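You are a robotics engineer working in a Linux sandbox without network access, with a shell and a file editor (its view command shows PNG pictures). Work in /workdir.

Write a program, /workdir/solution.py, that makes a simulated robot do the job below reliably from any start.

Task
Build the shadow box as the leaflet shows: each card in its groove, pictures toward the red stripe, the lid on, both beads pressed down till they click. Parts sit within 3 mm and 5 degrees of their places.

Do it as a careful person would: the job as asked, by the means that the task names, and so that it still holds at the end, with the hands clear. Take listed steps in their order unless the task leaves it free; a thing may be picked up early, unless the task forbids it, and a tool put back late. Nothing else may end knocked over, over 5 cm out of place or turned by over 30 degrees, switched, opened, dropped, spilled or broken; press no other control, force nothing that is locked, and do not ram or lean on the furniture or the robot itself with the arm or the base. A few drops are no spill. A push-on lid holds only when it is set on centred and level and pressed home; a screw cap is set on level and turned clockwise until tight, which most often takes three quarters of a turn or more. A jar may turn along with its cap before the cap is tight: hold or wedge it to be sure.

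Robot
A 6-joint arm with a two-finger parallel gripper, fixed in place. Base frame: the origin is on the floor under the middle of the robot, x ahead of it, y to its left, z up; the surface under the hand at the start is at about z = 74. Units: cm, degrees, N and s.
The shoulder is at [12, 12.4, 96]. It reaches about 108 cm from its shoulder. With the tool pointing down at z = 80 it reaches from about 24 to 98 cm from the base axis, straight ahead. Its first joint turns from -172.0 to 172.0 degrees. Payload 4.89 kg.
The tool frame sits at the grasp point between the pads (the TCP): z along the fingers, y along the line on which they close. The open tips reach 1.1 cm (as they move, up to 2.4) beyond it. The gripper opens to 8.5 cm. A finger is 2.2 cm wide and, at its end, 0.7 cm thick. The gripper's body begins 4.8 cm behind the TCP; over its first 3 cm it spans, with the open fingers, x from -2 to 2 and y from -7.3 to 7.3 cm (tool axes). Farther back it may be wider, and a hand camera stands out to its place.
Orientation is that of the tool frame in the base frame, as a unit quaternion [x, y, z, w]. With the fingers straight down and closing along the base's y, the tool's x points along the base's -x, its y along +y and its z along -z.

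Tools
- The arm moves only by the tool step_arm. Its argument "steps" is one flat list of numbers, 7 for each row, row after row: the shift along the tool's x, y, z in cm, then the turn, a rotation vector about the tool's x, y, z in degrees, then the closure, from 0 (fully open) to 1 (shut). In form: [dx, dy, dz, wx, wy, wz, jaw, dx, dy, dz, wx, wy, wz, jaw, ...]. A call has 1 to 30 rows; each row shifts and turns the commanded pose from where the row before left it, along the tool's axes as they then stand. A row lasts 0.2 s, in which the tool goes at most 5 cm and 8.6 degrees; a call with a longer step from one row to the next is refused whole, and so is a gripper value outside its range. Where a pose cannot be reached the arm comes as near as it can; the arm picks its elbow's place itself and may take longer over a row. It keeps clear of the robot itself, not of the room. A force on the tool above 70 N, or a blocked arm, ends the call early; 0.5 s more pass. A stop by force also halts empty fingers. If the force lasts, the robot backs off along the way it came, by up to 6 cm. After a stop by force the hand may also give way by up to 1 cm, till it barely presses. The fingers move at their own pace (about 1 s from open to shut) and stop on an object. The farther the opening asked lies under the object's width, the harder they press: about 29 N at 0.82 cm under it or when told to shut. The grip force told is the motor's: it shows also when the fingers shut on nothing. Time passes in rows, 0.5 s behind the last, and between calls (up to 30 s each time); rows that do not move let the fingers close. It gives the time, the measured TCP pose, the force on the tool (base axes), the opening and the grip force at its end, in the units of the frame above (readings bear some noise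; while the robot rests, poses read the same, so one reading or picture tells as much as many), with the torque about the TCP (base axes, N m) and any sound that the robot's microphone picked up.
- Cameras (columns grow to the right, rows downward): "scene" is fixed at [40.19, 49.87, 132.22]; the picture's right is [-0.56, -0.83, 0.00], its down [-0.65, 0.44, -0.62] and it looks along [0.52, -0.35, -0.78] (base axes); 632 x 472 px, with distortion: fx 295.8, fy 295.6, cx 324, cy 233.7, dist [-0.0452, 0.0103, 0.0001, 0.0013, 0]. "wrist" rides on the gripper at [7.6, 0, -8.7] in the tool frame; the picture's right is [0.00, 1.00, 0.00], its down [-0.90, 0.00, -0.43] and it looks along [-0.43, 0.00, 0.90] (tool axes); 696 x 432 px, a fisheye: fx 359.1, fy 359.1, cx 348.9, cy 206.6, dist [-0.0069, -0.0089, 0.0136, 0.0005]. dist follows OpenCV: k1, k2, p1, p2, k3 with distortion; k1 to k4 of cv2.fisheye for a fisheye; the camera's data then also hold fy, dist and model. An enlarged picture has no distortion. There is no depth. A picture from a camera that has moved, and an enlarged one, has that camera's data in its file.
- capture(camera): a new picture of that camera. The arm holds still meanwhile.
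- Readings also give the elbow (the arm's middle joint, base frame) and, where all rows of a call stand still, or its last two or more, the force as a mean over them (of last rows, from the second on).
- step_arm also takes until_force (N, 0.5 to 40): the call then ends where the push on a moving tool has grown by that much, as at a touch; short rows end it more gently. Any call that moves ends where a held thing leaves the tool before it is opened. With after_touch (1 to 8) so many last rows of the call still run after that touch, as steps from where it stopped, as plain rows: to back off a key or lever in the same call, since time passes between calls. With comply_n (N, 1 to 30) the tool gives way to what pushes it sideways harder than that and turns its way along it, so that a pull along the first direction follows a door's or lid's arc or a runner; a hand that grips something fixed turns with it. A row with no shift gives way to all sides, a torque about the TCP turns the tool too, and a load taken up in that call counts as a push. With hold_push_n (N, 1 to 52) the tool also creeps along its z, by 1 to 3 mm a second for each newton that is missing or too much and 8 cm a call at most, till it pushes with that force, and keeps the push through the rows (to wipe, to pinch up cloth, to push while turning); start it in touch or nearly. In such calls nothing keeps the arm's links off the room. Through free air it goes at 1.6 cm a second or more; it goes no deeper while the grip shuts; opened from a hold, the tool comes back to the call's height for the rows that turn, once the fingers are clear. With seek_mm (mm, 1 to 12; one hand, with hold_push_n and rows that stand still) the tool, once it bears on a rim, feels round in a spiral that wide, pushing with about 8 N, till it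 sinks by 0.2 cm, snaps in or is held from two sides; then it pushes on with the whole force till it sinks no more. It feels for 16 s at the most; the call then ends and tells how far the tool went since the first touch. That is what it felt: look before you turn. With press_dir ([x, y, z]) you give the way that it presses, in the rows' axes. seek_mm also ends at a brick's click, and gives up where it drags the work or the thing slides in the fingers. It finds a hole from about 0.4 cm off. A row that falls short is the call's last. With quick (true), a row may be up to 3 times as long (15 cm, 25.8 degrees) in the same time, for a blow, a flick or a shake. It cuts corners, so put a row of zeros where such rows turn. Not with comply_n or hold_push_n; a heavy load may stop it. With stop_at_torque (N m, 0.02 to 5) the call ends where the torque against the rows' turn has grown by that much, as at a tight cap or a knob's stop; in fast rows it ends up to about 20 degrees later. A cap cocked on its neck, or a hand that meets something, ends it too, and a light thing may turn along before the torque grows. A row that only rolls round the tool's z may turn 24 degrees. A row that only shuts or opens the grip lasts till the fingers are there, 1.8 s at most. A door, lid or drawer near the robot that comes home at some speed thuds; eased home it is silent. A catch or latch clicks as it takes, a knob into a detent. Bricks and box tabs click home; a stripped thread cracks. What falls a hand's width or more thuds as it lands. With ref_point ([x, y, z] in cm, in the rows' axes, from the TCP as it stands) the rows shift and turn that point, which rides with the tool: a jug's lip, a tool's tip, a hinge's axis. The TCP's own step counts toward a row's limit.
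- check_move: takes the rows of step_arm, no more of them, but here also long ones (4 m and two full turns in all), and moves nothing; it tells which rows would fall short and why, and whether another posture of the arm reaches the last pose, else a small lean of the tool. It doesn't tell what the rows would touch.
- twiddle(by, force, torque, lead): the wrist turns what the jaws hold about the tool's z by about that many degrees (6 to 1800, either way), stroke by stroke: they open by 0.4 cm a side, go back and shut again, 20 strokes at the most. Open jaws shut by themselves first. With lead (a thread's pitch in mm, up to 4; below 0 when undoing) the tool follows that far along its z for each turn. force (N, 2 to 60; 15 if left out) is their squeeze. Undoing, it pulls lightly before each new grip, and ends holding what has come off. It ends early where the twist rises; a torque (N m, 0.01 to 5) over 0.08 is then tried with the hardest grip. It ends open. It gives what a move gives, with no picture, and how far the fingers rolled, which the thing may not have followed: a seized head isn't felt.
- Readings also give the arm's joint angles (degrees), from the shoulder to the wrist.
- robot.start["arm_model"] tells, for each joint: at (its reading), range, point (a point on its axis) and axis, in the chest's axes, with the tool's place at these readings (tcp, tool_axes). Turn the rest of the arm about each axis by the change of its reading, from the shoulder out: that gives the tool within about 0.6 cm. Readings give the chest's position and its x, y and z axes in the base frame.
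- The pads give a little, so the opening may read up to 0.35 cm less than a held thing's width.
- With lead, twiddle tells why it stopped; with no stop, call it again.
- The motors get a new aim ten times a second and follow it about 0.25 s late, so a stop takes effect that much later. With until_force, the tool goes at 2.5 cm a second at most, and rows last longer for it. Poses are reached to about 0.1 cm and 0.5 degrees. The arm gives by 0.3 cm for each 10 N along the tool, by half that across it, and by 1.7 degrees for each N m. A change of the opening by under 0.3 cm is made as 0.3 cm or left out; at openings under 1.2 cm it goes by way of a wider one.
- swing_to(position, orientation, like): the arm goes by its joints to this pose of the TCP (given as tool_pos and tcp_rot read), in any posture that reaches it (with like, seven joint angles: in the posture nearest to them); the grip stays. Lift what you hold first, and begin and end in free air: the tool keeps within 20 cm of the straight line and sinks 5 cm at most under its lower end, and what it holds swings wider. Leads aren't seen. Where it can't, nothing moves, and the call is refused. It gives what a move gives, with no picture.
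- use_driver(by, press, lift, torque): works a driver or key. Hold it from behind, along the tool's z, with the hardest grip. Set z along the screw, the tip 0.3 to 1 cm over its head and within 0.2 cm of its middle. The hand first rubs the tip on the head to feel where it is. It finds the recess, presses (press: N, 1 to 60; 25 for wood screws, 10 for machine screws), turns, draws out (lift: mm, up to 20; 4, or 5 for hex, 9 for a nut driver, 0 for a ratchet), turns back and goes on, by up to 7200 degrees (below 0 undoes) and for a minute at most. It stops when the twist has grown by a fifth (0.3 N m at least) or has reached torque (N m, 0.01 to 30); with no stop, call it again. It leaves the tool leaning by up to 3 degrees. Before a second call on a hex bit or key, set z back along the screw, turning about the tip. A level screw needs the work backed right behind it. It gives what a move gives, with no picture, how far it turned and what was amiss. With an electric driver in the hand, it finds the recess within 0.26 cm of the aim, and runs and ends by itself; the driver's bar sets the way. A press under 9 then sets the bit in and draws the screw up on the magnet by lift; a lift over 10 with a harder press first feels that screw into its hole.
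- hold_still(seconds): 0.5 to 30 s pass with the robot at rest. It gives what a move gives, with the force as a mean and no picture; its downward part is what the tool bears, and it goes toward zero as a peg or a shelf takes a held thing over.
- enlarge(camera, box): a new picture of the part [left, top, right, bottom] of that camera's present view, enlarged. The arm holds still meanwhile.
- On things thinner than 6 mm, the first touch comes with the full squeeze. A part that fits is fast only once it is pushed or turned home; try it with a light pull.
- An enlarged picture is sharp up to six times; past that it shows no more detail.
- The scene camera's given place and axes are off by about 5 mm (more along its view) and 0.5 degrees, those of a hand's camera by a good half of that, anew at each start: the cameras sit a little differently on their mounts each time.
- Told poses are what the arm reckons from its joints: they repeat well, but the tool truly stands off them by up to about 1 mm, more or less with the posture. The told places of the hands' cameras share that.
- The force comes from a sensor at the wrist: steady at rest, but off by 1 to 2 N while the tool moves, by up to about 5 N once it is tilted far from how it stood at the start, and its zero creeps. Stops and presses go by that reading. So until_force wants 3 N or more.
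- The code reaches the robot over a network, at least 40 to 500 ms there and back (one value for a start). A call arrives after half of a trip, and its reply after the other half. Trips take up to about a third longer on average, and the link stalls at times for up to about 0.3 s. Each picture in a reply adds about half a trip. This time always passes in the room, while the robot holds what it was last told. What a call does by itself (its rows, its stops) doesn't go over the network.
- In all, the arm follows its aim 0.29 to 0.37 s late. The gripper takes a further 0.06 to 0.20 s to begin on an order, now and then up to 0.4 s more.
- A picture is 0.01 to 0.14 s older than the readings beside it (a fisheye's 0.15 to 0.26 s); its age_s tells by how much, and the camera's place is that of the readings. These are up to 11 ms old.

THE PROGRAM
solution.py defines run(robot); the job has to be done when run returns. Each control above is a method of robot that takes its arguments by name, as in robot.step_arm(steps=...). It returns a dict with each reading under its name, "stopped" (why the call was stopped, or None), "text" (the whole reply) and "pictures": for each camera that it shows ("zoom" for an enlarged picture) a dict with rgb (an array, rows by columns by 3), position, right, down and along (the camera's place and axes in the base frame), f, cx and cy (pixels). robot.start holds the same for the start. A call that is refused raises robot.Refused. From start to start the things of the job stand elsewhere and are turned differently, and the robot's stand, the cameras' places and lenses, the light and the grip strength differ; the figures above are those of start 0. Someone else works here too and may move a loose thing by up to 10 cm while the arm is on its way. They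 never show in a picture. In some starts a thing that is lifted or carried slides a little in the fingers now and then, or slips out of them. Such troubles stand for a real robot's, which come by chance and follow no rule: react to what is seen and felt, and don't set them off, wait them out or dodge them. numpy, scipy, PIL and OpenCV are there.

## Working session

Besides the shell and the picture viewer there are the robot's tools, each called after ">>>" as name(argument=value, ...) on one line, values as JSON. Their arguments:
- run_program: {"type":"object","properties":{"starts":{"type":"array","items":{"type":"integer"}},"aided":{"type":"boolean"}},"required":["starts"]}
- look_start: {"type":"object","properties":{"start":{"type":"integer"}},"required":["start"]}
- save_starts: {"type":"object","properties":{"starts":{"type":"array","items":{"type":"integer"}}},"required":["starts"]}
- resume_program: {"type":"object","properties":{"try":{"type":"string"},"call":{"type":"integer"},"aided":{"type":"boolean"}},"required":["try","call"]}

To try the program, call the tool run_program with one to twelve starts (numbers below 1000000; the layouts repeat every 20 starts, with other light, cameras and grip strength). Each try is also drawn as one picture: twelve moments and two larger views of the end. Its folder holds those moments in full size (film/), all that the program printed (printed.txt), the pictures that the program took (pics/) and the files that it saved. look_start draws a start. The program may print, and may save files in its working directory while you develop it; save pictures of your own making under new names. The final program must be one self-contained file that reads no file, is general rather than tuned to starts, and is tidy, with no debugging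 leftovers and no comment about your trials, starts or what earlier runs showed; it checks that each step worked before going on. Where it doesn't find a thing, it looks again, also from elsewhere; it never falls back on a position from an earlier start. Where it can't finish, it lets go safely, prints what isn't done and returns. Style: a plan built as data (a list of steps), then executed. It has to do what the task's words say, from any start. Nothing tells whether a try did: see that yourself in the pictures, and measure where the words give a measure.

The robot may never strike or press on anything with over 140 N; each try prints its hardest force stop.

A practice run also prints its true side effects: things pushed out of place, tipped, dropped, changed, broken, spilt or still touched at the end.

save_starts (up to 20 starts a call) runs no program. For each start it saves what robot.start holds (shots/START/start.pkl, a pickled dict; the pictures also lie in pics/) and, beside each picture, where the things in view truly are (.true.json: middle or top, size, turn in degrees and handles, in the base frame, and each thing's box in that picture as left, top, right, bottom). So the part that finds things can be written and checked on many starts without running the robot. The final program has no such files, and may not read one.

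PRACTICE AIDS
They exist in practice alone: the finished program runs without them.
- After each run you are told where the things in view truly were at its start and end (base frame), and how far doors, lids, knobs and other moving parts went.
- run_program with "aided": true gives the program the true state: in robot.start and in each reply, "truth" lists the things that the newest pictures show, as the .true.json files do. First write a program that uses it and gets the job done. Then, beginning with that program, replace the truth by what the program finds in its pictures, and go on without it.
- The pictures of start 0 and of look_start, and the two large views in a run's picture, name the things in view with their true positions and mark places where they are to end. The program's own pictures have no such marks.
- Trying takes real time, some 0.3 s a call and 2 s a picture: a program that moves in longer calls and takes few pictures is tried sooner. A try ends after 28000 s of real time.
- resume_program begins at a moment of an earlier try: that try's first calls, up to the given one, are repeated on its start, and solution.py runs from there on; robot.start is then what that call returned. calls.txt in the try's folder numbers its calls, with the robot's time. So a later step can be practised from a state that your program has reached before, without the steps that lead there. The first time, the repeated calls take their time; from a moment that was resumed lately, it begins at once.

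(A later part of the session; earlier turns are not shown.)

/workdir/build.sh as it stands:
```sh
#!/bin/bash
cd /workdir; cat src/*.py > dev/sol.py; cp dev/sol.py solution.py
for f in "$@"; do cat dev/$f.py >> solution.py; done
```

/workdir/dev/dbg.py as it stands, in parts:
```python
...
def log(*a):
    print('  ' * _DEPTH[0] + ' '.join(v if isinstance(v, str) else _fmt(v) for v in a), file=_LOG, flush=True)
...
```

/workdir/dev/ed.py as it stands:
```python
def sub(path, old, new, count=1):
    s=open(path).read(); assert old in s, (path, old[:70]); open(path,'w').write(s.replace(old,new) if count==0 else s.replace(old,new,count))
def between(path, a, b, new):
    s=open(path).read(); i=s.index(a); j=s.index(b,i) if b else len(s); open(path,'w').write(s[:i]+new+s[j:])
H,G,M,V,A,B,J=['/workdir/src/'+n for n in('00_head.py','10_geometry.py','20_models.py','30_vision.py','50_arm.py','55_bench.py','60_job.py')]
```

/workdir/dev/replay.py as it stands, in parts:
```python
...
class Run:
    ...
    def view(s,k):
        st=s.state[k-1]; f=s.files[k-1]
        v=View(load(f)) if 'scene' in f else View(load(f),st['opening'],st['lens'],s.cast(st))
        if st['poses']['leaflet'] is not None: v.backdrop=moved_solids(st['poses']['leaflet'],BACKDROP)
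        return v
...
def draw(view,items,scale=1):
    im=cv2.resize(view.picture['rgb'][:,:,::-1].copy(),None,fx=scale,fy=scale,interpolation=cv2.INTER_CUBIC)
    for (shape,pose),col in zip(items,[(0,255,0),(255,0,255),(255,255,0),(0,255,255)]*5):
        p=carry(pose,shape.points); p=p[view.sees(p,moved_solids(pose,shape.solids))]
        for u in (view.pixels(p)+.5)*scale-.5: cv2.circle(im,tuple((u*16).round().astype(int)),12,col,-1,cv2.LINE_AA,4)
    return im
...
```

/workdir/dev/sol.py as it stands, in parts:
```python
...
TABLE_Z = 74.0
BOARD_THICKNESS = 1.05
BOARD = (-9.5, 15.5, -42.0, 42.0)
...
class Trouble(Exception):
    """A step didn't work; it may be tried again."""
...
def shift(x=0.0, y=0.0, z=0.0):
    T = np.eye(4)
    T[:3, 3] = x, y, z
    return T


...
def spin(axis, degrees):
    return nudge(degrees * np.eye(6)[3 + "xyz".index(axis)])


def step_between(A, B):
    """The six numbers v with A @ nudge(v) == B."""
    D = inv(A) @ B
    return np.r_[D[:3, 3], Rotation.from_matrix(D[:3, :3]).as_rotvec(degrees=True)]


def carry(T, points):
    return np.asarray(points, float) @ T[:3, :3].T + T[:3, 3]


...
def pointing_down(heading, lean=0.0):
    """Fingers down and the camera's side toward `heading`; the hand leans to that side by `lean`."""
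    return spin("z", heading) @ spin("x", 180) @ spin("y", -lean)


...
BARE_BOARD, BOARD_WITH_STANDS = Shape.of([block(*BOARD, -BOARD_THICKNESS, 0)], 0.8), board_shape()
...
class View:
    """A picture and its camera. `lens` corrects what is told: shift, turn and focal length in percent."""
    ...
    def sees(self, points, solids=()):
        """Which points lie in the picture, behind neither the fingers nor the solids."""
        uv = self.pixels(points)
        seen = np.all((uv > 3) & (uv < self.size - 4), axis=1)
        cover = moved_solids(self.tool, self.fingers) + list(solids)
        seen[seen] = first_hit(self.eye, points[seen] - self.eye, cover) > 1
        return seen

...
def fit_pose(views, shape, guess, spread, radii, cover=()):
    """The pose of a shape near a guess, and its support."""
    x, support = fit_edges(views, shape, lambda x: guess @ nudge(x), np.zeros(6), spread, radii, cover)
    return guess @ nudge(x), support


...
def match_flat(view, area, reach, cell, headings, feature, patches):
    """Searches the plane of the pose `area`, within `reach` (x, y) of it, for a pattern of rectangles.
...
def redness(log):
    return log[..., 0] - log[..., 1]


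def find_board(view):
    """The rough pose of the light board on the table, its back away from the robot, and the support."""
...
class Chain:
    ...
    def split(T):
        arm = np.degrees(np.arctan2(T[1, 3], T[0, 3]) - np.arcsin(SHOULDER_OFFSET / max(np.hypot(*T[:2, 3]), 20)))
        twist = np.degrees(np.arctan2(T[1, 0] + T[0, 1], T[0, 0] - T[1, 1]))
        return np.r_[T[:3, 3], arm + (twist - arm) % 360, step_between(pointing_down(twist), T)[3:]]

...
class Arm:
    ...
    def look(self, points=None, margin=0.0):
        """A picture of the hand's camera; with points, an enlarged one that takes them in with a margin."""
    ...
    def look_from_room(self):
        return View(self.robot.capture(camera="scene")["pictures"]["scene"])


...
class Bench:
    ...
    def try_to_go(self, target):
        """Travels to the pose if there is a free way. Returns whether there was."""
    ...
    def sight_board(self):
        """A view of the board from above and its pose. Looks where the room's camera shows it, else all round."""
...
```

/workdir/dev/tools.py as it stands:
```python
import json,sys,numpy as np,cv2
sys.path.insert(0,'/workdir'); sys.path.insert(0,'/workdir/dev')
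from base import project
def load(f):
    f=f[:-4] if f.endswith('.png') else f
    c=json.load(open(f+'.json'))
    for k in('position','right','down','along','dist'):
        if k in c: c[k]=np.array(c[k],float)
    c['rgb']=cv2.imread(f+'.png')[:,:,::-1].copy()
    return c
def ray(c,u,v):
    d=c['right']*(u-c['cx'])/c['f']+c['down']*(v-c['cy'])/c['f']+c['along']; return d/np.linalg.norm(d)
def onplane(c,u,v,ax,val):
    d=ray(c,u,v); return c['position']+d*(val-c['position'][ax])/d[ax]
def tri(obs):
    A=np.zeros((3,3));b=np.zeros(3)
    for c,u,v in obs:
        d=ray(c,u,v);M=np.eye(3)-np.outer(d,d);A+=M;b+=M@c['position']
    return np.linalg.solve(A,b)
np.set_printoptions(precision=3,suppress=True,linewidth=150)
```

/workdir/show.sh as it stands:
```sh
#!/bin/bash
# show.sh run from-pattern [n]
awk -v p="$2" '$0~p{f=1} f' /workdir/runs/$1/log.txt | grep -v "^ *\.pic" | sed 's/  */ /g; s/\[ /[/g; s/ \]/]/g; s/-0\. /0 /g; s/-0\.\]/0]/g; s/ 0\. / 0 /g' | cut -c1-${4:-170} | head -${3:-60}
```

View /tmp/m.png

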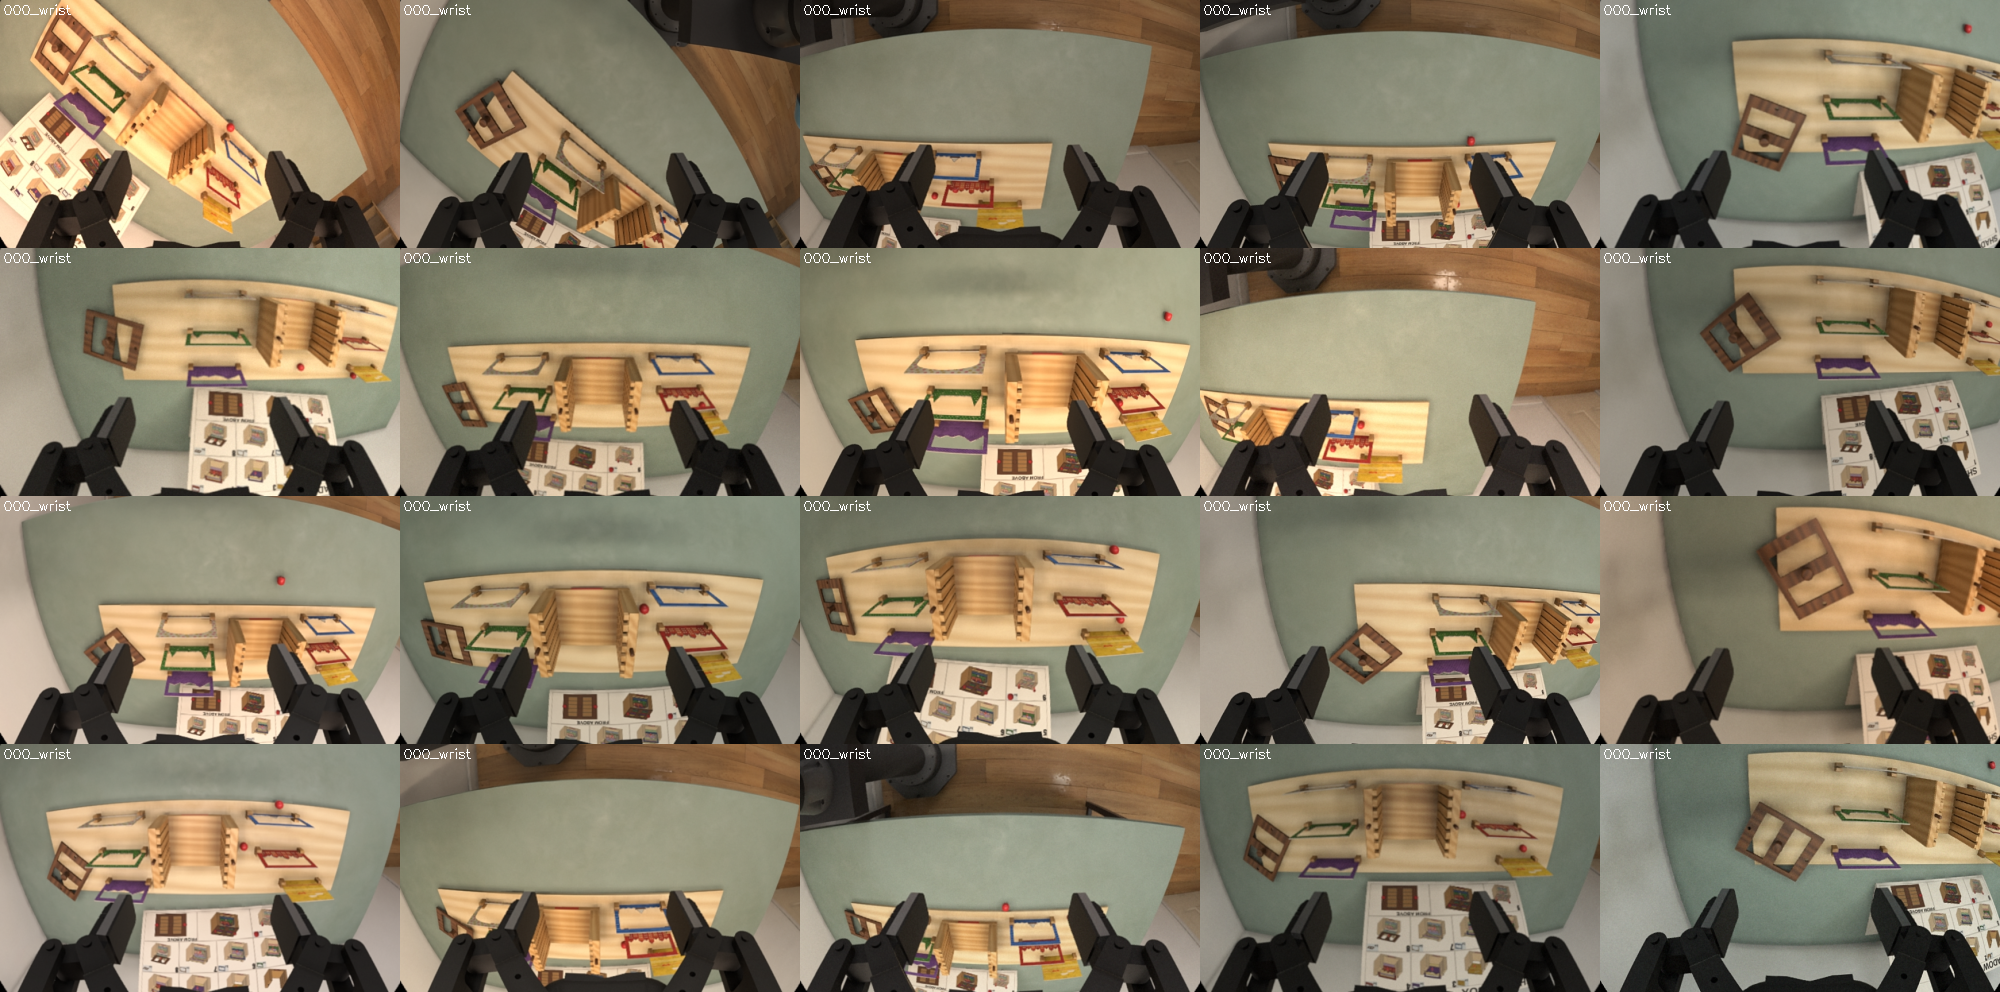

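```bash
cd /workdir && cat > dev/t_board.py <<'E'
from replay import *
import sys
def cases():
    truth={}
    for i in range(20):
        th=[t for f in ('scene','wrist') for t in json.load(open(f'/workdir/shots/{i}/pics/000_{f}.true.json'))['things']]
        c=[t for t in th if t['name'].startswith('shadow box') and 'leaflet' not in t['name']]
        y=[t for t in th if t['name'].startswith('cream')][0]
        R=spin('z',y['yaw']+90); truth[i]=shift(*y['centre'][:2],75.05)@R@shift(6.5,18)
    for d in sorted(glob.glob('/workdir/shots/*'))+sorted(glob.glob('/workdir/runs/02[789]_*')):
        n=int(d.split('/')[-1].split('start')[-1])
        yield n,View(load(d+'/pics/000_scene.png')),View(load(d+'/pics/000_wrist.png'),8.5),truth[n%20]
def err(T,K):
    v=step_between(K,T); return norm(v[:2]),abs(v[5])
if __name__=='__main__':
    for n,s,w,K in cases():
        a,b=find_board(s),find_board(w)
        ea,eb=err(a[0],K),err(b[0],K)
        if ea[0]>3 or eb[0]>3 or min(a[1],b[1])<.4: print(n,'scene %.1f %.0f s%.2f'%(*ea,a[1]),' wrist %.1f %.0f s%.2f'%(*eb,b[1]),flush=True)
E
cd dev && time python t_board.py
```

```text
0 scene 0.7 0 s0.83  wrist 3.9 0 s0.69
1009 scene 0.3 0 s0.93  wrist 64.1 0 s0.41
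1013 scene 1.0 0 s0.92  wrist 12.2 11 s0.11
1029 scene 1.0 0 s0.93  wrist 5.4 0 s0.59
1053 scene 65.2 35 s0.26  wrist 3.4 0 s0.75
1069 scene 0.5 0 s0.75  wrist 4.4 0 s0.76
1089 scene 1.1 0 s0.85  wrist 72.9 3 s0.26
1093 scene 0.5 0 s0.83  wrist 6.3 0 s0.59
13 scene 0.6 0 s0.92  wrist 5.5 0 s0.49
17 scene 0.2 1 s0.94  wrist 64.6 0 s0.68
2 scene 0.6 0 s0.81  wrist 72.1 0 s0.51
24 scene 0.5 0 s0.89  wrist 74.6 0 s0.74
27 scene 0.0 0 s0.71  wrist 8.4 0 s0.62
40 scene 0.4 0 s0.92  wrist 4.1 0 s0.40
45 scene 1.3 0 s0.88  wrist 61.2 2 s0.31
47 scene 0.4 0 s0.91  wrist 8.6 0 s0.69
49 scene 52.1 45 s0.25  wrist 0.6 0 s0.60
real	2m5.737s
user	1m36.953s
sys	0m1.052s
```

```bash
cd /workdir/dev && cat > t_board2.py <<'E'
from t_board import *
x0, x1, y0, y1 = BOARD
wide = (x1 - x0) / 2
patches = [(-wide, wide, y0, y1, 1), (-wide - 3, -wide, y0, y1, -0.35), (wide, wide + 3, y0, y1, -0.35),
           (-wide, wide, y0 - 3, y0, -0.15), (-wide, wide, y1, y1 + 3, -0.15)]
area = shift(45, 0, TABLE_Z + BOARD_THICKNESS)
def feats(view):
    def old(log): return np.minimum(redness(log), np.percentile(redness(view.log), 80)) + 0.15 * log[..., 1].clip(4.5, 5.3)
    warm=lambda log: log[...,0]-log[...,2]
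    m=np.median(warm(view.log)); b=np.median(view.log[...,1])
    def rb(log): return (warm(log)-m).clip(0,.3)+0.3*(log[...,1]-b).clip(-.6,.2)
    def prod(log): return np.minimum((warm(log)-m).clip(0,.3), (log[...,0]-np.median(view.log[...,0])).clip(0,.3))
    return dict(old=old,rb=rb,prod=prod)
out={}
for n,s,w,K in cases():
    for name,f in feats(s).items():
        c=[match_flat(s,area,(50,85),1.0,h,f,patches) for h in np.arange(-90,90,3).reshape(6,-1)]
        e=[norm((p@shift(wide-x1))[:2,3]-K[:2,3])<8 or norm((p@spin('z',180)@shift(wide-x1))[:2,3]-K[:2,3])<8 for p,_ in c]
        good=max([sc for (p,sc),ok in zip(c,e) if ok],default=0); bad=max([sc for (p,sc),ok in zip(c,e) if not ok])
        out.setdefault(name,[]).append((round(float(good/bad),2),n))
for k,v in out.items(): print(k,sorted(v)[:10])
E
time python t_board2.py
```

```text
old [(0.85, 49), (0.96, 1053), (1.28, 1073), (1.53, 1093), (1.57, 1049), (1.67, 48), (1.76, 11), (1.81, 15), (1.81, 24), (1.85, 1009)]
rb [(1.12, 1073), (1.46, 1049), (1.5, 1093), (1.54, 48), (1.54, 1109), (1.75, 1053), (1.79, 29), (1.85, 1089), (1.89, 49), (1.92, 24)]
prod [(1.45, 1073), (1.53, 1093), (1.56, 49), (1.57, 48), (1.63, 1049), (1.64, 1009), (1.77, 1109), (1.92, 1053), (1.94, 11), (2.05, 12)]
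real	2m21.526s
user	3m16.441s
sys	0m3.216s
```

```bash
cd /workdir && PYTHONPATH=dev:$PYTHONPATH python - <<'E'
from ed import *
between(V,'def find_board(view):','def find_leaflet','''def find_board(view):
    """The rough pose of the board, its back away from the robot, and the share of its outline that the view shows."""
    def wood(log):
        brighter = log - np.median(view.log, axis=(0, 1))
        return np.minimum(brighter[..., 0], brighter[..., 0] - brighter[..., 2]).clip(0, 0.3)

    x0, x1, y0, y1 = BOARD
    wide, area, fits = (x1 - x0) / 2, shift(45, 0, TABLE_Z + BOARD_THICKNESS), []
    patches = [(-wide, wide, y0, y1, 1), (-wide - 3, -wide, y0, y1, -0.35), (wide, wide + 3, y0, y1, -0.35),
               (-wide, wide, y0 - 3, y0, -0.15), (-wide, wide, y1, y1 + 3, -0.15)]
    for headings in np.arange(-90, 90, 2).reshape(6, -1):
        pose, _ = match_flat(view, area, (50, 85), 1.0, headings, wood, patches)
        pose = pose @ spin("z", 180 * (pose[:2, 0] @ pose[:2, 3] < 0)) @ shift(wide - x1)
        pose, support = fit_pose([view], BARE_BOARD, pose, [3, 3, 0.01, 0.01, 0.01, 3], (8, 5, 3, 2))
        fits.append((pose, support * view.sees(carry(pose, BARE_BOARD.points)).mean()))
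    return max(fits, key=score_of)


''')
E
./build.sh dbg; cd dev; cat > t_board3.py <<'E'
from t_board import *
S=[];W=[]
for n,s,w,K in cases():
    a,b=find_board(s),find_board(w)
    ea,eb=err(a[0],K),err(b[0],K)
    S.append((round(float(a[1]),2),round(float(ea[0]),1),n)); W.append((round(float(b[1]),2),round(float(eb[0]),1),n))
print('scene low',sorted(S)[:8],'worst',sorted(S,key=lambda x:-x[1])[:4])
print('wrist bad',sorted([x for x in W if x[1]>3]));print('wrist good',sorted([x[0] for x in W if x[1]<=3]))
E
time python t_board3.py; grep -n "def between" -A12 ed.py
```

```text
scene low [(0.55, 22.4, 1109), (0.58, 1.2, 20), (0.64, 0.0, 27), (0.65, 0.5, 1007), (0.65, 0.6, 36), (0.69, 0.2, 11), (0.72, 0.8, 3), (0.73, 0.9, 14)] worst [(0.55, 22.4, 1109), (0.78, 2.7, 1073), (0.86, 2.0, 4), (0.89, 1.5, 1)]
wrist bad [(0.08, 66.8, 2), (0.13, 31.4, 17), (0.16, 17.5, 33), (0.17, 7.3, 1069), (0.18, 28.6, 1029), (0.18, 41.0, 24), (0.21, 68.0, 45), (0.43, 3.4, 1053)]
wrist good [0.26, 0.29, 0.32, 0.34, 0.34, 0.36, 0.37, 0.39, 0.39, 0.39, 0.4, 0.43, 0.43, 0.44, 0.48, 0.48, 0.48, 0.48, 0.49, 0.49, 0.49, 0.49, 0.49, 0.49, 0.5, 0.5, 0.52, 0.53, 0.53, 0.55, 0.57, 0.58, 0.58, 0.58, 0.59, 0.59, 0.6, 0.61, 0.61, 0.63, 0.64, 0.65, 0.65, 0.65, 0.65, 0.66, 0.66, 0.66, 0.66, 0.67, 0.68, 0.7, 0.71, 0.72, 0.75, 0.77, 0.83, 0.84, 0.85, 0.87, 0.92, 0.94]
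3:def between(path, a, b, new):
4-    s=open(path).read(); i=s.index(a); j=s.index(b,i) if b else len(s); open(path,'w').write(s[:i]+new+s[j:])
5-H,G,M,V,A,B,J=['/workdir/src/'+n for n in('00_head.py','10_geometry.py','20_models.py','30_vision.py','50_arm.py','55_bench.py','60_job.py')]
real	3m46.970s
user	3m15.413s
sys	0m6.450s
```

```bash
cd /workdir/dev; cat > t_board4.py <<'E'
from t_board import *
ims=[]
for n,s,w,K in cases():
    if n in (1109,1073,20,49):
        a=find_board(s); im=draw(s,[(BARE_BOARD,a[0])])
        br=s.log-np.median(s.log,axis=(0,1)); f=np.minimum(br[...,0],br[...,0]-br[...,2]).clip(0,.3)/.3*255
        ims.append(np.vstack([im,np.dstack([f]*3).astype(np.uint8)]))
cv2.imwrite('/tmp/m.png',cv2.resize(np.hstack(ims),None,fx=.75,fy=.75))
E
python t_board4.py
```

```text
(no output)
```

View /tmp/m.png

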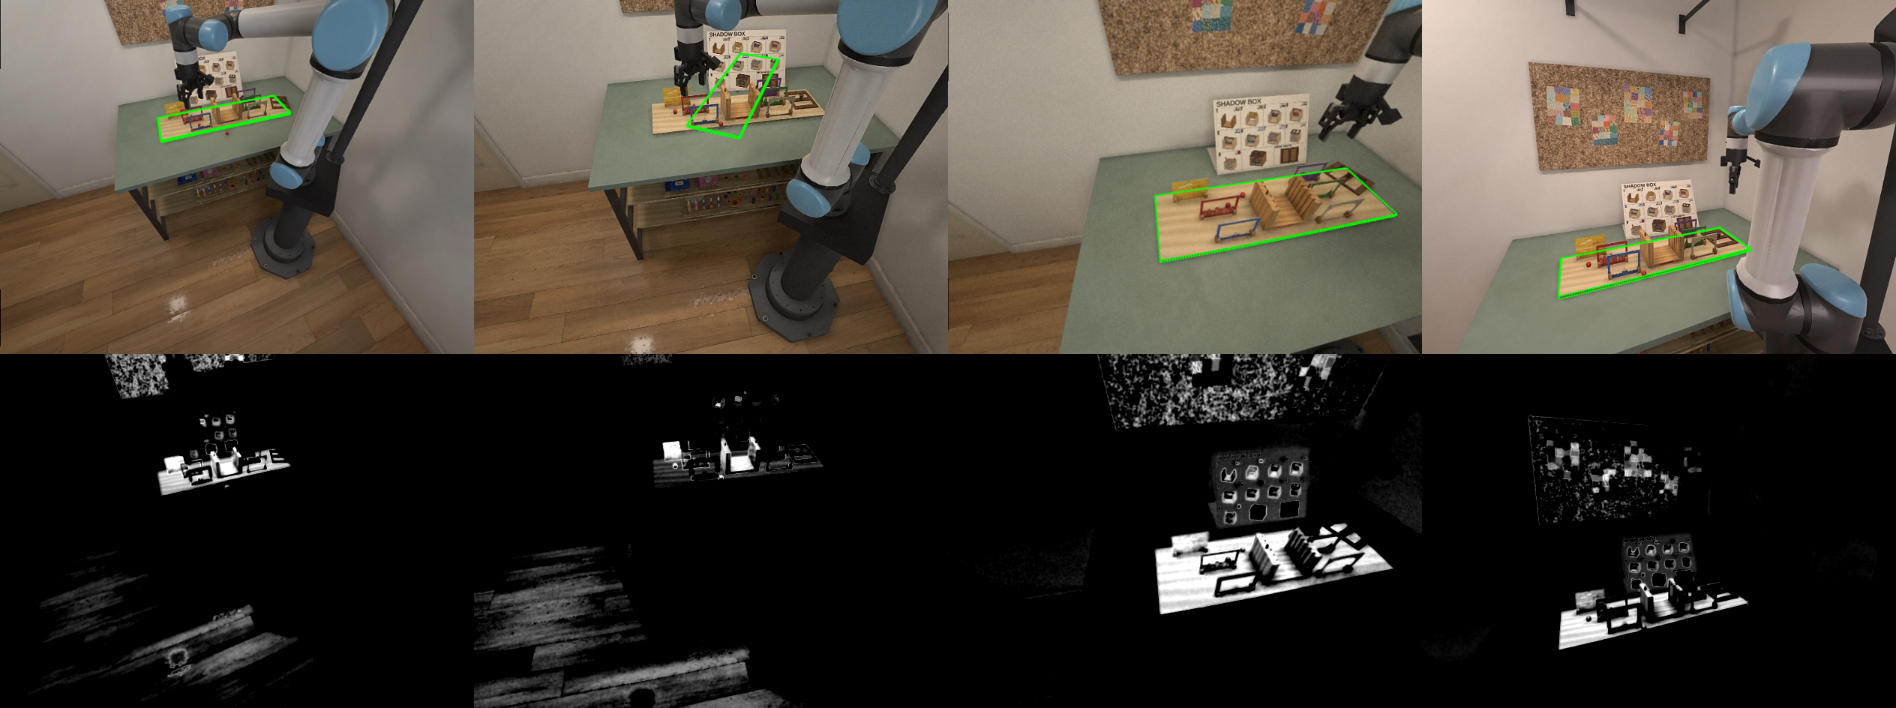

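```bash
cd /workdir && PYTHONPATH=dev:$PYTHONPATH python - <<'E'
from ed import *
between(V,'def find_board(view):','def find_leaflet','''def find_board(view):
    """The rough pose of the board, its back away from the robot, and the share of its outline that the view shows."""
    def wood(log):
        warmer = log[..., 0] - log[..., 2] - np.percentile(view.log[..., 0] - view.log[..., 2], 35)
        return np.minimum(warmer, log[..., 0] - np.median(view.log[..., 0])).clip(0, 0.35)

    x0, x1, y0, y1 = BOARD
    wide, area, fits = (x1 - x0) / 2, shift(45, 0, TABLE_Z + BOARD_THICKNESS), []
    patches = [(-wide, wide, y0, y1, 1), (-wide - 3, -wide, y0, y1, -0.35), (wide, wide + 3, y0, y1, -0.35),
               (-wide, wide, y0 - 3, y0, -0.15), (-wide, wide, y1, y1 + 3, -0.15)]
    for headings in np.arange(-90, 90, 2).reshape(6, -1):
        pose, alike = match_flat(view, area, (50, 85), 1.0, headings, wood, patches)
        pose = pose @ spin("z", 180 * (pose[:2, 0] @ pose[:2, 3] < 0)) @ shift(wide - x1)
        pose, support = fit_pose([view], BARE_BOARD, pose, [3, 3, 0.01, 0.01, 0.01, 3], (8, 5, 3, 2))
        support *= view.sees(carry(pose, BARE_BOARD.points)).mean()
        fits.append((pose, support * alike, support))
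    return max(fits, key=score_of)[::2]


''')
between(B,'    def sight_board(self):','    def find_kit','''    def sight_board(self):
        """A view of the board from above and its pose. Looks where a camera shows it, else all round."""
        arm = self.arm
        fits = sorted(map(find_board, (arm.look_from_room(), arm.look())), key=score_of, reverse=True)
        guesses = [kit @ shift(y=y) for kit, support in fits if support > 0.35 for y in (0, 12)]
        guesses += [spin("z", bearing) @ shift(60, 0, TABLE_Z + BOARD_THICKNESS) for bearing in (0, -25, 25, -50, 50)]
        for self.kit in guesses:
            if self.try_to_go(self.kit @ shift(-12, 0, 38) @ pointing_down(180)):
                view = arm.look()
                kit, support = find_board(view)
                if support > 0.35:
                    return view, fit_pose([view], BARE_BOARD, kit, [1, 1, 0.3, 0.01, 0.01, 1], (5, 3))[0]
        raise Trouble("the board wasn't found")

''')
E
./build.sh dbg; cd dev; cat > t_board5.py <<'E'
from t_board import *
W=[]
T={n%20:K for n,s,w,K in cases()}
for d in sorted(glob.glob('/workdir/runs/02[789]_*')):
    n=int(d.split('start')[-1]); f=sorted(glob.glob(d+'/pics/*_wrist.png'))[1 if n!=49 else 2]
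    w=View(load(f),8.5); b=find_board(w); k=fit_pose([w], BARE_BOARD, b[0], [1, 1, 0.3, 0.01, 0.01, 1], (5, 3))[0]
    W.append((round(float(b[1]),2),round(float(err(k,T[n%20])[0]),1),round(float(k[2,3]),2),n))
print(sorted(W))
E
(python t_board3.py > /tmp/o3 &) ; python t_board5.py; sleep 150; cat /tmp/o3
```

```text
[(0.45, 0.4, 74.57, 26), (0.48, 0.3, 74.53, 33), (0.48, 0.7, 74.27, 34), (0.49, 0.9, 74.43, 36), (0.5, 0.4, 74.49, 46), (0.51, 0.2, 74.79, 30), (0.51, 0.4, 74.65, 25), (0.52, 0.3, 74.31, 48), (0.53, 0.2, 74.61, 40), (0.53, 0.6, 74.5, 39), (0.55, 0.3, 74.6, 23), (0.55, 0.4, 74.5, 37), (0.56, 0.2, 74.71, 45), (0.56, 0.9, 74.81, 49), (0.58, 0.2, 75.1, 35), (0.62, 0.8, 74.87, 22), (0.63, 0.5, 75.03, 43), (0.64, 0.1, 74.58, 41), (0.64, 0.2, 74.67, 38), (0.64, 0.3, 74.81, 27), (0.66, 1.1, 75.43, 24), (0.67, 0.2, 75.22, 42), (0.68, 0.5, 74.75, 32), (0.68, 0.5, 75.05, 44), (0.71, 0.4, 75.02, 31), (0.72, 0.1, 74.8, 29), (0.72, 0.3, 75.03, 28), (0.75, 0.1, 75.12, 47), (0.75, 0.3, 75.11, 21), (0.77, 0.1, 75.03, 20)]
scene low [(0.58, 1.2, 20), (0.64, 0.0, 27), (0.65, 0.5, 1007), (0.65, 0.6, 36), (0.68, 1.1, 41), (0.69, 0.2, 11), (0.72, 0.8, 3), (0.73, 0.9, 14)] worst [(0.78, 2.7, 1073), (0.86, 2.0, 4), (0.83, 1.6, 1109), (0.89, 1.5, 1)]
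wrist bad [(0.25, 5.5, 1029), (0.29, 67.1, 45), (0.43, 3.4, 1053), (0.45, 4.4, 1069)]
wrist good [0.1, 0.1, 0.26, 0.29, 0.32, 0.33, 0.33, 0.34, 0.37, 0.39, 0.39, 0.39, 0.4, 0.43, 0.43, 0.43, 0.44, 0.45, 0.46, 0.48, 0.49, 0.49, 0.49, 0.49, 0.49, 0.49, 0.5, 0.5, 0.51, 0.52, 0.52, 0.52, 0.53, 0.53, 0.54, 0.57, 0.58, 0.58, 0.58, 0.59, 0.6, 0.61, 0.61, 0.63, 0.63, 0.65, 0.65, 0.65, 0.65, 0.65, 0.66, 0.66, 0.66, 0.66, 0.66, 0.67, 0.71, 0.72, 0.75, 0.77, 0.83, 0.84, 0.85, 0.87, 0.92, 0.94]
```

```bash
cd /workdir; ./show.sh 029_start43 ">insert_card purple" 75 170
```

```text
>insert_card purple hill card 1 [call 66 t=152.8]
 <choose_grasp (G[5.43 0.58 0.]z[-0.97 -0.24 0]x[-0.24 0.97 0], <[2.75 -0.18 6.6] r[-0.1 -90. -0.1]>)
 >take purple hill card [call 66 t=152.8]
 ~fit_pose CARD (<[11.13 -18.06 5.03] r[0. -90.1 -0.1]>, 0.91) d [0.01 0.01 0 -0.07 0.01 -0.01]
 =truth purple hill [2.67 -0.34 19.82] -89.00 1 in tool [0.51 -0.07 5.43]
 ~fit_pose CASE (<[-0.18 -0.16 0.] r[0. 0 -0.2]>, 0.72) d [-0.07 0.02 0 0 0 0.]
 ~sight_held_card [0.13 -0.13 0 0 0 1.9]
 #86 stopped in row 13 touch [0.4 0.5 -1.3] w 0.19 <[2.65 -0.17 10.95] r[-0.3 -90.2 -0.3]>
 #87 stopped in row 3: touch [0. 0.3 -0.9] w 0.19 <[2.64 -0.17 10.62] r[-0.3 -90.1 -0.3]>
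 #88 stopped in row 3: touch [-0.5 0.9 -0.9] w 0.19 <[2.61 -0.18 10.5] r[-0.4 -90.1 -0.2]>
 ~fit_pose CASE (<[-0.21 -0.21 0.] r[0. 0 -0.1]>, 0.71) d [-0.03 -0.05 0 0 0 0.08]
 ~sight_held_card [0.06 0.02 0 0 0 -0.22]
 #98 stopped in row 9: touch [-0.3 1.2 -0.9] w 0.19 <[2.67 -0.26 12.75] r[-0.1 -89.9 -0.2]>
 #99 stopped in row 5: touch [0.1 1.5 -1.3] w 0.19 <[2.64 -0.27 11.81] r[-0.1 -89.9 -0.2]>
 #100 stopped in row 5: touch [-0.6 1.3 -1.4] w 0.19 <[2.65 -0.25 10.76] r[-0.4 -89.9 -0.2]>
 #101 stopped in row 4: touch [0.4 1. -1.] w 0.19 <[2.63 -0.27 10.04] r[-0.3 -89.9 -0.1]>
 =truth yellow sunse [4.57 -0.46 6.62] -90.00 0
 =truth purple hill [2.67 -0.24 19.62] -90.00 1 in tool [0.52 -0.01 5.44]
 =truth grooved case [-0.23 -0.31 6.72] -90.00 0
 ~fit_pose CASE (<[-0.22 -0.36 0.] r[0. 0 -0.4]>, 0.72) d [-0.01 -0.15 0 0 0 -0.31]
 ~sight_held_card [-0.06 -0.01 0 0 0 0.08]
 #111 stopped in row 8: touch [-0.9 0.7 -1.2] w 0.19 <[2.69 -0.46 12.93] r[-0.1 -90.1 -0.5]>
 #112 stopped in row 4: touch [-1.8 0.8 -1.3] w 0.19 <[2.7 -0.42 11.9] r[-0.1 -90. -0.7]>
 #113 stopped in row 3: touch [-1.3 0.6 -0.9] w 0.19 <[2.76 -0.47 11.52] r[0 -90.1 -0.4]>
 #114 stopped in row 3: touch [-1.3 0.5 -1.9] w 0.19 <[2.78 -0.44 11.16] r[0 -90.1 -0.4]>
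 =truth purple hill [2.67 -0.54 19.72] -90.00 2 in tool [0.47 -0.02 5.39]
 =truth grooved case [-0.13 -0.51 6.72] -90.00 0
 ~fit_pose CASE (<[-0.08 -0.47 0.] r[0. 0 -0.2]>, 0.69) d [0.14 -0.11 0 0 0 0.23]
 ~sight_held_card [0. 0.01 0 0 0 -0.07]
 #123 stopped in row 22 touch [-0.4 0.4 0.4] w 0.19 <[2.79 -0.2 16.72] r[-0.1 -89.9 -0.2]>
 #124 stopped in row 4: touch [-0.4 0.5 0.4] w 0.19 <[2.8 -0.21 16.72] r[-0.1 -89.9 -0.2]>
 ~fit_pose CASE (<[-0.07 -0.49 0] r[0. 0 -0.2]>, 0.69) d [0.01 -0.02 0 0 0 -0.03]
 ~sight_held_card [0.04 0.01 0 0 0 -0.07]
 #134 stopped in row 8: touch [-1.3 1.1 -1.5] w 0.19 <[2.83 -0.59 13.02] r[-0.3 -89.7 -0.3]>
 #135 stopped in row 7: touch [-0.5 1.1 -1.5] w 0.19 <[2.82 -0.58 10.77] r[-0.3 -89.9 -0.3]>
 #136 stopped in row 5: touch [0.4 0.6 -2.1] w 0.19 <[2.78 -0.53 9.57] r[-0.4 -89.8 -0.2]>
 #137 stopped in row 3: touch [-0.5 1.1 -2.2] w 0.19 <[2.75 -0.52 9.44] r[-0.3 -89.8 -0.1]>
 =truth yellow sunse [4.67 -0.76 6.62] -90.00 0
 ~fit_pose CASE (<[0. -0.66 0] r[0. 0 -0.3]>, 0.71) d [0.08 -0.17 0 0 0 -0.09]
 ~sight_held_card [-0.02 -0.01 0 0 0 0.08]
 #147 stopped in row 8: touch [0.2 0.6 -1.] w 0.19 <[2.76 -0.76 13.41] r[0.1 -90.2 -0.5]>
 #148 stopped in row 5: touch [1. 2.2 -0.9] w 0.19 <[2.75 -0.75 12.35] r[0.2 -90.3 -0.6]>
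 #149 stopped in row 4: touch [0.5 0.5 -0.9] w 0.19 <[2.74 -0.77 12.] r[0 -90.2 -0.4]>
 #150 stopped in row 3: touch [-0.2 1.3 -2.5] w 0.19 <[2.73 -0.76 11.65] r[0. -90.1 -0.5]>
 =truth purple hill [2.67 -0.84 19.72] -90.00 1 in tool [0.5 -0.07 5.45]
 =truth grooved case [-0.13 -0.81 6.72] -90.00 0
 ~fit_pose CASE (<[-0.08 -0.8 0] r[0. 0 -0.1]>, 0.70) d [-0.09 -0.14 0 0 0 0.16]
 ~sight_held_card [0.02 0.02 0 0 0 -0.22]
 #159 stopped in row 22 touch [-1.1 0.1 0.1] w 0.19 <[2.96 -0.48 16.78] r[-0.4 -90.2 -0.1]>
 #160 stopped in row 4: touch [-1. 0.5 -0.1] w 0.19 <[2.93 -0.49 16.78] r[-0.4 -90.2 -0.1]>
 ~fit_pose CASE (<[-0.12 -0.82 0] r[0. 0 -0.2]>, 0.72) d [-0.03 -0.02 0 0 0 -0.03]
 ~sight_held_card [-0.02 -0.01 0 0 0 0.08]
 #170 stopped in row 6: touch [-1.8 1.2 -0.9] w 0.19 <[2.85 -0.89 13.95] r[-0.1 -90. 0.1]>
 #171 stopped in row 7: touch [-1.3 0.5 -0.8] w 0.19 <[2.85 -0.84 11.69] r[-0.2 -90. -0.1]>
 #172 stopped in row 3: touch [-1.4 0.7 -1.] w 0.19 <[2.87 -0.84 11.44] r[-0.2 -90. -0.1]>
 #173 stopped in row 3: touch [-0.8 0.3 -1.2] w 0.19 <[2.87 -0.86 11.15] r[-0.1 -89.9 0]>
 =truth yellow sunse [4.66 -0.96 6.62] -89.00 0
 ~fit_pose CASE (<[-0.06 -0.88 0] r[0. 0 0.4]>, 0.71) d [0.06 -0.06 0 0 0 0.56]
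 ~sight_held_card [0.04 0.02 0 0 0 -0.22]
 #183 stopped in row 3: touch [0.3 0.7 -1.3] w 0.19 <[2.68 -0.96 15.3] r[0 -90.1 -0.1]>
 #184 stopped in row 7: touch [0.7 1.4 -1.2] w 0.19 <[2.68 -0.96 13.19] r[0.2 -90.3 0]>
 #185 stopped in row 6: touch [1.2 2.5 -1.9] w 0.19 <[2.68 -0.94 11.48] r[0.2 -90.1 0.1]>
 #186 stopped in row 4: touch [0.4 1.5 -1.2] w 0.19 <[2.66 -0.93 11.08] r[0.1 -90. 0.2]>
 =truth grooved case [-0.14 -1.01 6.72] -89.00 0
 ~fit_pose CASE (<[-0.12 -1.03 0] r[0. 0 0.6]>, 0.68) d [-0.06 -0.16 0 0 0 0.25]
 ~sight_held_card [-0.06 0.02 0 0 0 -0.22]
 #195 stopped in row 22 touch [0.2 0.2 0.1] w 0.19 <[2.5 -0.84 16.65] r[0.6 -90. 0.7]>
 #196 stopped in row 4: touch [0.5 -0.8 -0.1] w 0.19 <[2.47 -0.83 16.65] r[0.5 -90.1 0.8]>
 =truth purple hill [2.76 -1.04 19.72] -89.00 1 in tool [0.56 0 5.45]
 ~fit_pose CASE (<[-0.14 -1.04 0] r[0. 0 0.6]>, 0.69) d [-0.02 -0.01 0 0 0 -0.04]
 ~sight_held_card [-0.01 -0.01 0 0 0 0.07]
 #205 stopped in row 20 touch [-0.3 1.2 0.1] w 0.19 <[3.17 -1.02 16.94] r[0.3 -90. 0.9]>
 #206 stopped in row 4: touch [-0.2 0.7 0.] w 0.19 <[3.16 -1.05 16.91] r[0 -90. 1.]>
 ~fit_pose CASE (<[-0.15 -1.07 0] r[0. 0 0.6]>, 0.70) d [-0.01 -0.03 0 0 0 -0.02]
 ~sight_held_card [0.13 -0.01 0 0. 0 0.08]
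```

```bash
cd /workdir && sed -n '/^def sight_held_card/,/^def [a-z_]*(/p' src/30_vision.py; cat dev/t_held.py; ./show.sh 029_start43 "TROUBLE it doesn" 24 170; ./show.sh 029_start43 ">put_lid_on" 40 170
```

```text
def sight_held_card(view, pose):
    """The pose of a card that may have slid and swung in the fingers, as far as the two ends of its edge tell it."""
    high, wide = CARD_HALF
    tool, outward = view.tool, pose[:3, 1] * np.sign(carry(inv(pose), view.eye)[1])
    seen = view.sees(carry(pose, CARD.points), moved_solids(pose, CARD.solids))
    beside = pose @ nudges(np.outer(np.linspace(-0.15, 0.15, 21), np.eye(6)[2]))
    aside = (beside[scores(view, CARD.points[seen], CARD.tangents[seen], beside, 0.02).argmax()] - pose)[:3, 3]
    ray = edge_end(view, carry(tool, (PAD_HALF, 0, TIP - 1.5)) + aside, -outward, 0.9, 0.27)
    if ray is not None:
        entry = view.eye + ray * (PAD_HALF - carry(inv(tool), view.eye)[0]) / (ray @ tool[:3, 0])
        pose = pose @ shift(carry(inv(pose), entry)[0] - high)
    grip, corner = tool @ shift(z=TIP - 1), carry(pose, (-high, 0, 0)) + wide * outward
    ray = edge_end(view, corner + aside, -pose[:3, 0], 1.7, 0.11)
    if ray is None:
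        return pose
    normal = np.cross(ray, tool[:3, 1])
    swing = (view.eye - corner) @ normal / (np.cross(tool[:3, 1], corner - grip[:3, 3]) @ normal)
    return grip @ spin("y", np.degrees(swing)) @ inv(grip) @ pose


def spot_beads(view, solids):
from heldset import *
import sys
from multiprocessing import Pool
NOM=[inv(edge_grasp(edge_of(CARD_HALF,0),None,f,l).hold) for f in (0,180) for l in (14,22,30)]
S=[]
for R,k,st,t in samples(sys.argv[1]):
    st=dict(st); N=min(NOM,key=lambda N:norm(step_between(N,st['in_hand'])[3:]))
    if norm(step_between(N,st['in_hand'])[3:])>3: continue
    st['in_hand']=N
    if norm(carry(inv(st['tool']@st['in_hand']),t['centre']))<3: S.append((R,k,st,t))
def f(i):
    R,k,st,t=S[i]; v=R.view(k); T=v.tool@st["in_hand"]; P=sight_held_card(v,T)
    s=np.sign(T[:3,1]@st['tool'][:3,0]); d=step_between(T,P); m=true_motion(st,t)
    return (*m,-d[0],s*d[1],s*d[5],tilt_of(v.tool@spin('x',180)))
rows=np.array(Pool(2).map(f,range(len(S))))
es,el,et=rows[:,3]-rows[:,0],rows[:,4]-rows[:,1],np.abs(rows[:,5])-rows[:,2]
print(len(rows),'slide err',np.percentile(es,[1,5,25,50,75,95,99]),'\nlat err',np.percentile(el,[1,5,25,50,75,95,99]),'\ntilt err',np.percentile(et,[1,5,25,50,75,95,99]))
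bad=np.argsort(-(np.abs(es-np.median(es))/2+np.abs(el)+np.abs(et)/8))[:7]
for i in bad: print(S[i][0].dir[-12:],S[i][1],rows[i])
z=rows[:,2]==0; print('swing where tilt 0',np.percentile(rows[z,5],[1,5,25,50,75,95,99]))
import collections
 !!TROUBLE it doesn't go into its place [call 235] line 1264
>put_card_in_stand purple hill card [call 236 t=480.4]
 =truth purple hill [11.4 -17.82 10.42] 91.00 1 in tool [0.59 0.11 5.41]
 ~fit_pose BOARD_WITH_STANDS (<[-0.29 -0.25 0] r[0. 0 0.]>, 0.64) d [-0.29 -0.25 0 0 0. 0.03]
 #246 stopped in row 27 touch [-0.2 0 1.] w 0.19 <[11.57 -18.01 7.27] r[-127. 0.1 -127.2]>
 #247 stopped in row 4: touch [-0.1 -0.2 1.4] w 0.19 <[11.58 -18. 7.26] r[-127. 0.1 -127.2]>
 =truth purple hill [11.39 -17.87 10.52] 90.00 1 in tool [0.57 0.1 5.4]
 ~fit_pose BOARD_WITH_STANDS (<[-0.01 0.02 0] r[0. 0 0.]>, 0.64) d [-0.01 0.02 0 0 0. 0.02]
 #254 stopped in row 18 touch [-1.3 -0.1 0.9] w 0.19 <[11.51 -17.91 5.13] r[-127.1 0.3 -127.2]>
>insert_card purple hill card 1 [call 256 t=526.9]
 >search purple hill card [call 256 t=526.9]
 =truth purple hill [11.39 -17.79 5.02] 90.00 0
 ~fit_pose BOARD_WITH_STANDS (<[-0.04 0.1 0] r[0. 0 -0.1]>, 0.62) d [-0.04 0.1 0 0 0. -0.06]
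 ~search_pose LEAFLET (<[19.89 -2.2 -1.11] r[0. 0 -6.2]>, 0.63) d [-0.45 -0.17 0 0 0 0.07] 4s
 ~search_pose CARD (<[11.5 -17.8 5.09] r[-127.1 0.1 -127.3]>, 0.83) d [0.09 -0.3 -0.06 -0.01 0.1 0.11] 7s
 ~search_pose CARD (<[11.5 -17.79 5.09] r[0.2 -90.1 -0.1]>, 0.83) d [0.09 0.21 0 0.06 -0.11 -0.17] 6s
 <spot_card True <[11.5 -17.8 5.09] r[-127.1 0.1 -127.3]> 15s
 <choose_grasp (G[5.43 0.58 0.]z[-0.97 -0.24 0]x[-0.24 0.97 0], <[3.06 -0.9 6.6] r[0.5 -90. 0.5]>)
 >take purple hill card [call 269 t=549.0]
 ~fit_pose CARD (<[11.56 -17.88 5.1] r[-127. 0.1 -127.4]>, 0.87) d [0.01 0.08 0.06 0 0.08 0.]
 =truth purple hill [3.01 -0.7 19.62] -89.00 0 in tool [0.88 -0.02 5.55]
 ~fit_pose CASE (<[0.19 -0.9 0] r[0. 0 0.6]>, 0.71) d [-0.01 0.02 0 0 0 0]
 ~sight_held_card [-0.05 0.1 0 0 0 -1.35]
 #291 stopped in row 17 touch [-0.2 0.8 0.7] w 0.19 <[3.03 -1.02 6.78] r[0.4 -89.7 0.]>
>put_lid_on lid [call 395 t=825.6]
 <choose_grasp (G[0 0 3.4]z[0. 0 -1.]x[0. 1. 0.], <[0.2 -0.9 11.8] r[0. 0 0.6]>)
 >take lid [call 395 t=825.6]
 =truth slotted lid [2.44 -50.5 1.02] -100.00 4
 ~search_pose LID (<[3.78 -43.71 -0.02] r[-3.8 -7.4 167.9]>, 0.34) d [0.24 -0.21 0.25 -0.23 2.65 5.38]
 !!TROUBLE the fingers missed it [call 408] line 1214
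>put_lid_on lid [call 408 t=854.5]
 >search lid [call 408 t=854.5]
 ~fit_pose BOARD_WITH_STANDS (<[-0.2 0.04 0] r[0. 0 0]>, 0.60) d [-0.2 0.04 0 0 0. -0.02]
 ~search_pose LEAFLET (<[20.19 -2.02 -1.11] r[0. 0 -6.2]>, 0.45) d [0.08 0.22 0 0 0. -0.01]
 ~search_pose LID (<[2.83 -50.46 -0.61] r[3.4 0 -10.2]>, 0.83) d [0 0.08 0.18 2.05 -0.05 0.53] 2s
 <find_flat [1] <[2.83 -50.46 -0.61 0.83 7s
 <spot_lid True <[2.83 -50.46 -0.61] r[3.4 0 -10.2]> 7s
 <choose_grasp (G[0 0 3.4]z[0. 0 -1.]x[0. 1. 0.], <[0.4 -0.94 11.8] r[0. 0 0.6]>)
 >take lid [call 421 t=876.1]
 ~search_pose LID (<[2.67 -50.5 -0.5] r[3.6 0 -10.2]>, 0.93) d [-0.15 -0.07 0.12 0.24 0.03 0]
 =truth slotted lid [15.32 -0.65 18.12] -90.00 0 in tool [0.01 0.01 1.79]
 ~fit_pose CASE (<[0.48 -1. 0] r[0. 0 0.7]>, 0.49) d [0.08 -0.06 0 0 0 0.06]
 ~search_pose CASE (<[0.45 -1.08 0] r[0. 0 0.5]>, 0.55) d [0.05 -0.15 0 0 0.01 -0.13]
 =truth slotted lid [0.41 -1.11 18.02] -90.00 1 in tool [-0.01 -0.07 1.74]
 ~search_pose LID (<[0.44 -1.13 16.45] r[-0.3 -0.1 0.5]>, 0.89) d [-0.03 0.01 0.06 -0.07 0.02 -0.14]
 #441 stopped in row 11 touch [-0.6 -0.3 0.7] w 2.16 <[0.45 -1.01 11.83] r[0.2 -0.4 0.5]>
 =truth slotted lid [0.41 -1.01 13.32] -89.00 0 in tool [-0.04 -0.12 4.79]
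 ~search_pose LID (<[0.48 -0.99 11.79] r[0.2 -0.3 0.5]>, 0.91) d [0.03 0.01 -0.03 0 0.11 0.05]
<put_lid_on True 36s
>press_bead_on first bead 1 [call 445 t=934.2]
 ~fit_bead (<[11.74 5.09 1.02] r[-0.4 -0.2 -0.5]>, 0.77) 6s
 <spot_bead True <[11.74 5.09 1.02] r[0 0 -0.5]> 12s
 <choose_grasp (G[0.28 0.28 1.83]z[-0.15 -0.15 -0.98]x[0.69 0.69 -0.21], <[0.39 6.22 13.4] r[0. 0 135.5]>)
 >take first bead [call 455 t=956.0]
 ~sight_bead d(tool) [-0.08 -0.04 0.02 0 -0.01 0.02] (<[11.66 5.06 1.02] r[0 0 -0.5]>, 0.91)
 =truth red end bead [0.18 6.19 17.42] -142.00 1 in tool [0.21 -0.03 1.75]
 ~fit_pose CLOSED_CASE (<[0.57 -1.03 0] r[0. 0 0.4]>, 0.74) d [0.12 0.05 0 0 0. -0.08]
 ~sight_bead d(tool) [0.01 -0.04 0.04 -0.02 -0.01 0.] (<[0.4 6.11 17.35] r[0 -0.2 135.5]>, 0.90)
 #477 stopped in row 6: touch [-0.2 -0.8 1.2] w 1.92 <[0.54 6.28 13.47] r[0 -0.2 135.5]>
 =truth red end bead [0.38 6.39 13.52] -142.00 0 in tool [0.11 0.02 4.75]
 ~sight_bead d(tool) [-0.01 0.03 -0.05 0 0 0.03] (<[0.52 6.3 13.45] r[0. 0 0.4]>, 0.93)
 #484 stopped in row 22 touch [-0.2 0.2 1.] w 0.00
 #487 heard: snap [-1.7 -0.9 13.7] w 0.00
 ~sight_bead d(tool) [0. 0.07 0.21 0 0. 0] (<[0.52 6.34 13.19] r[0 0 0.4]>, 0.87)
```

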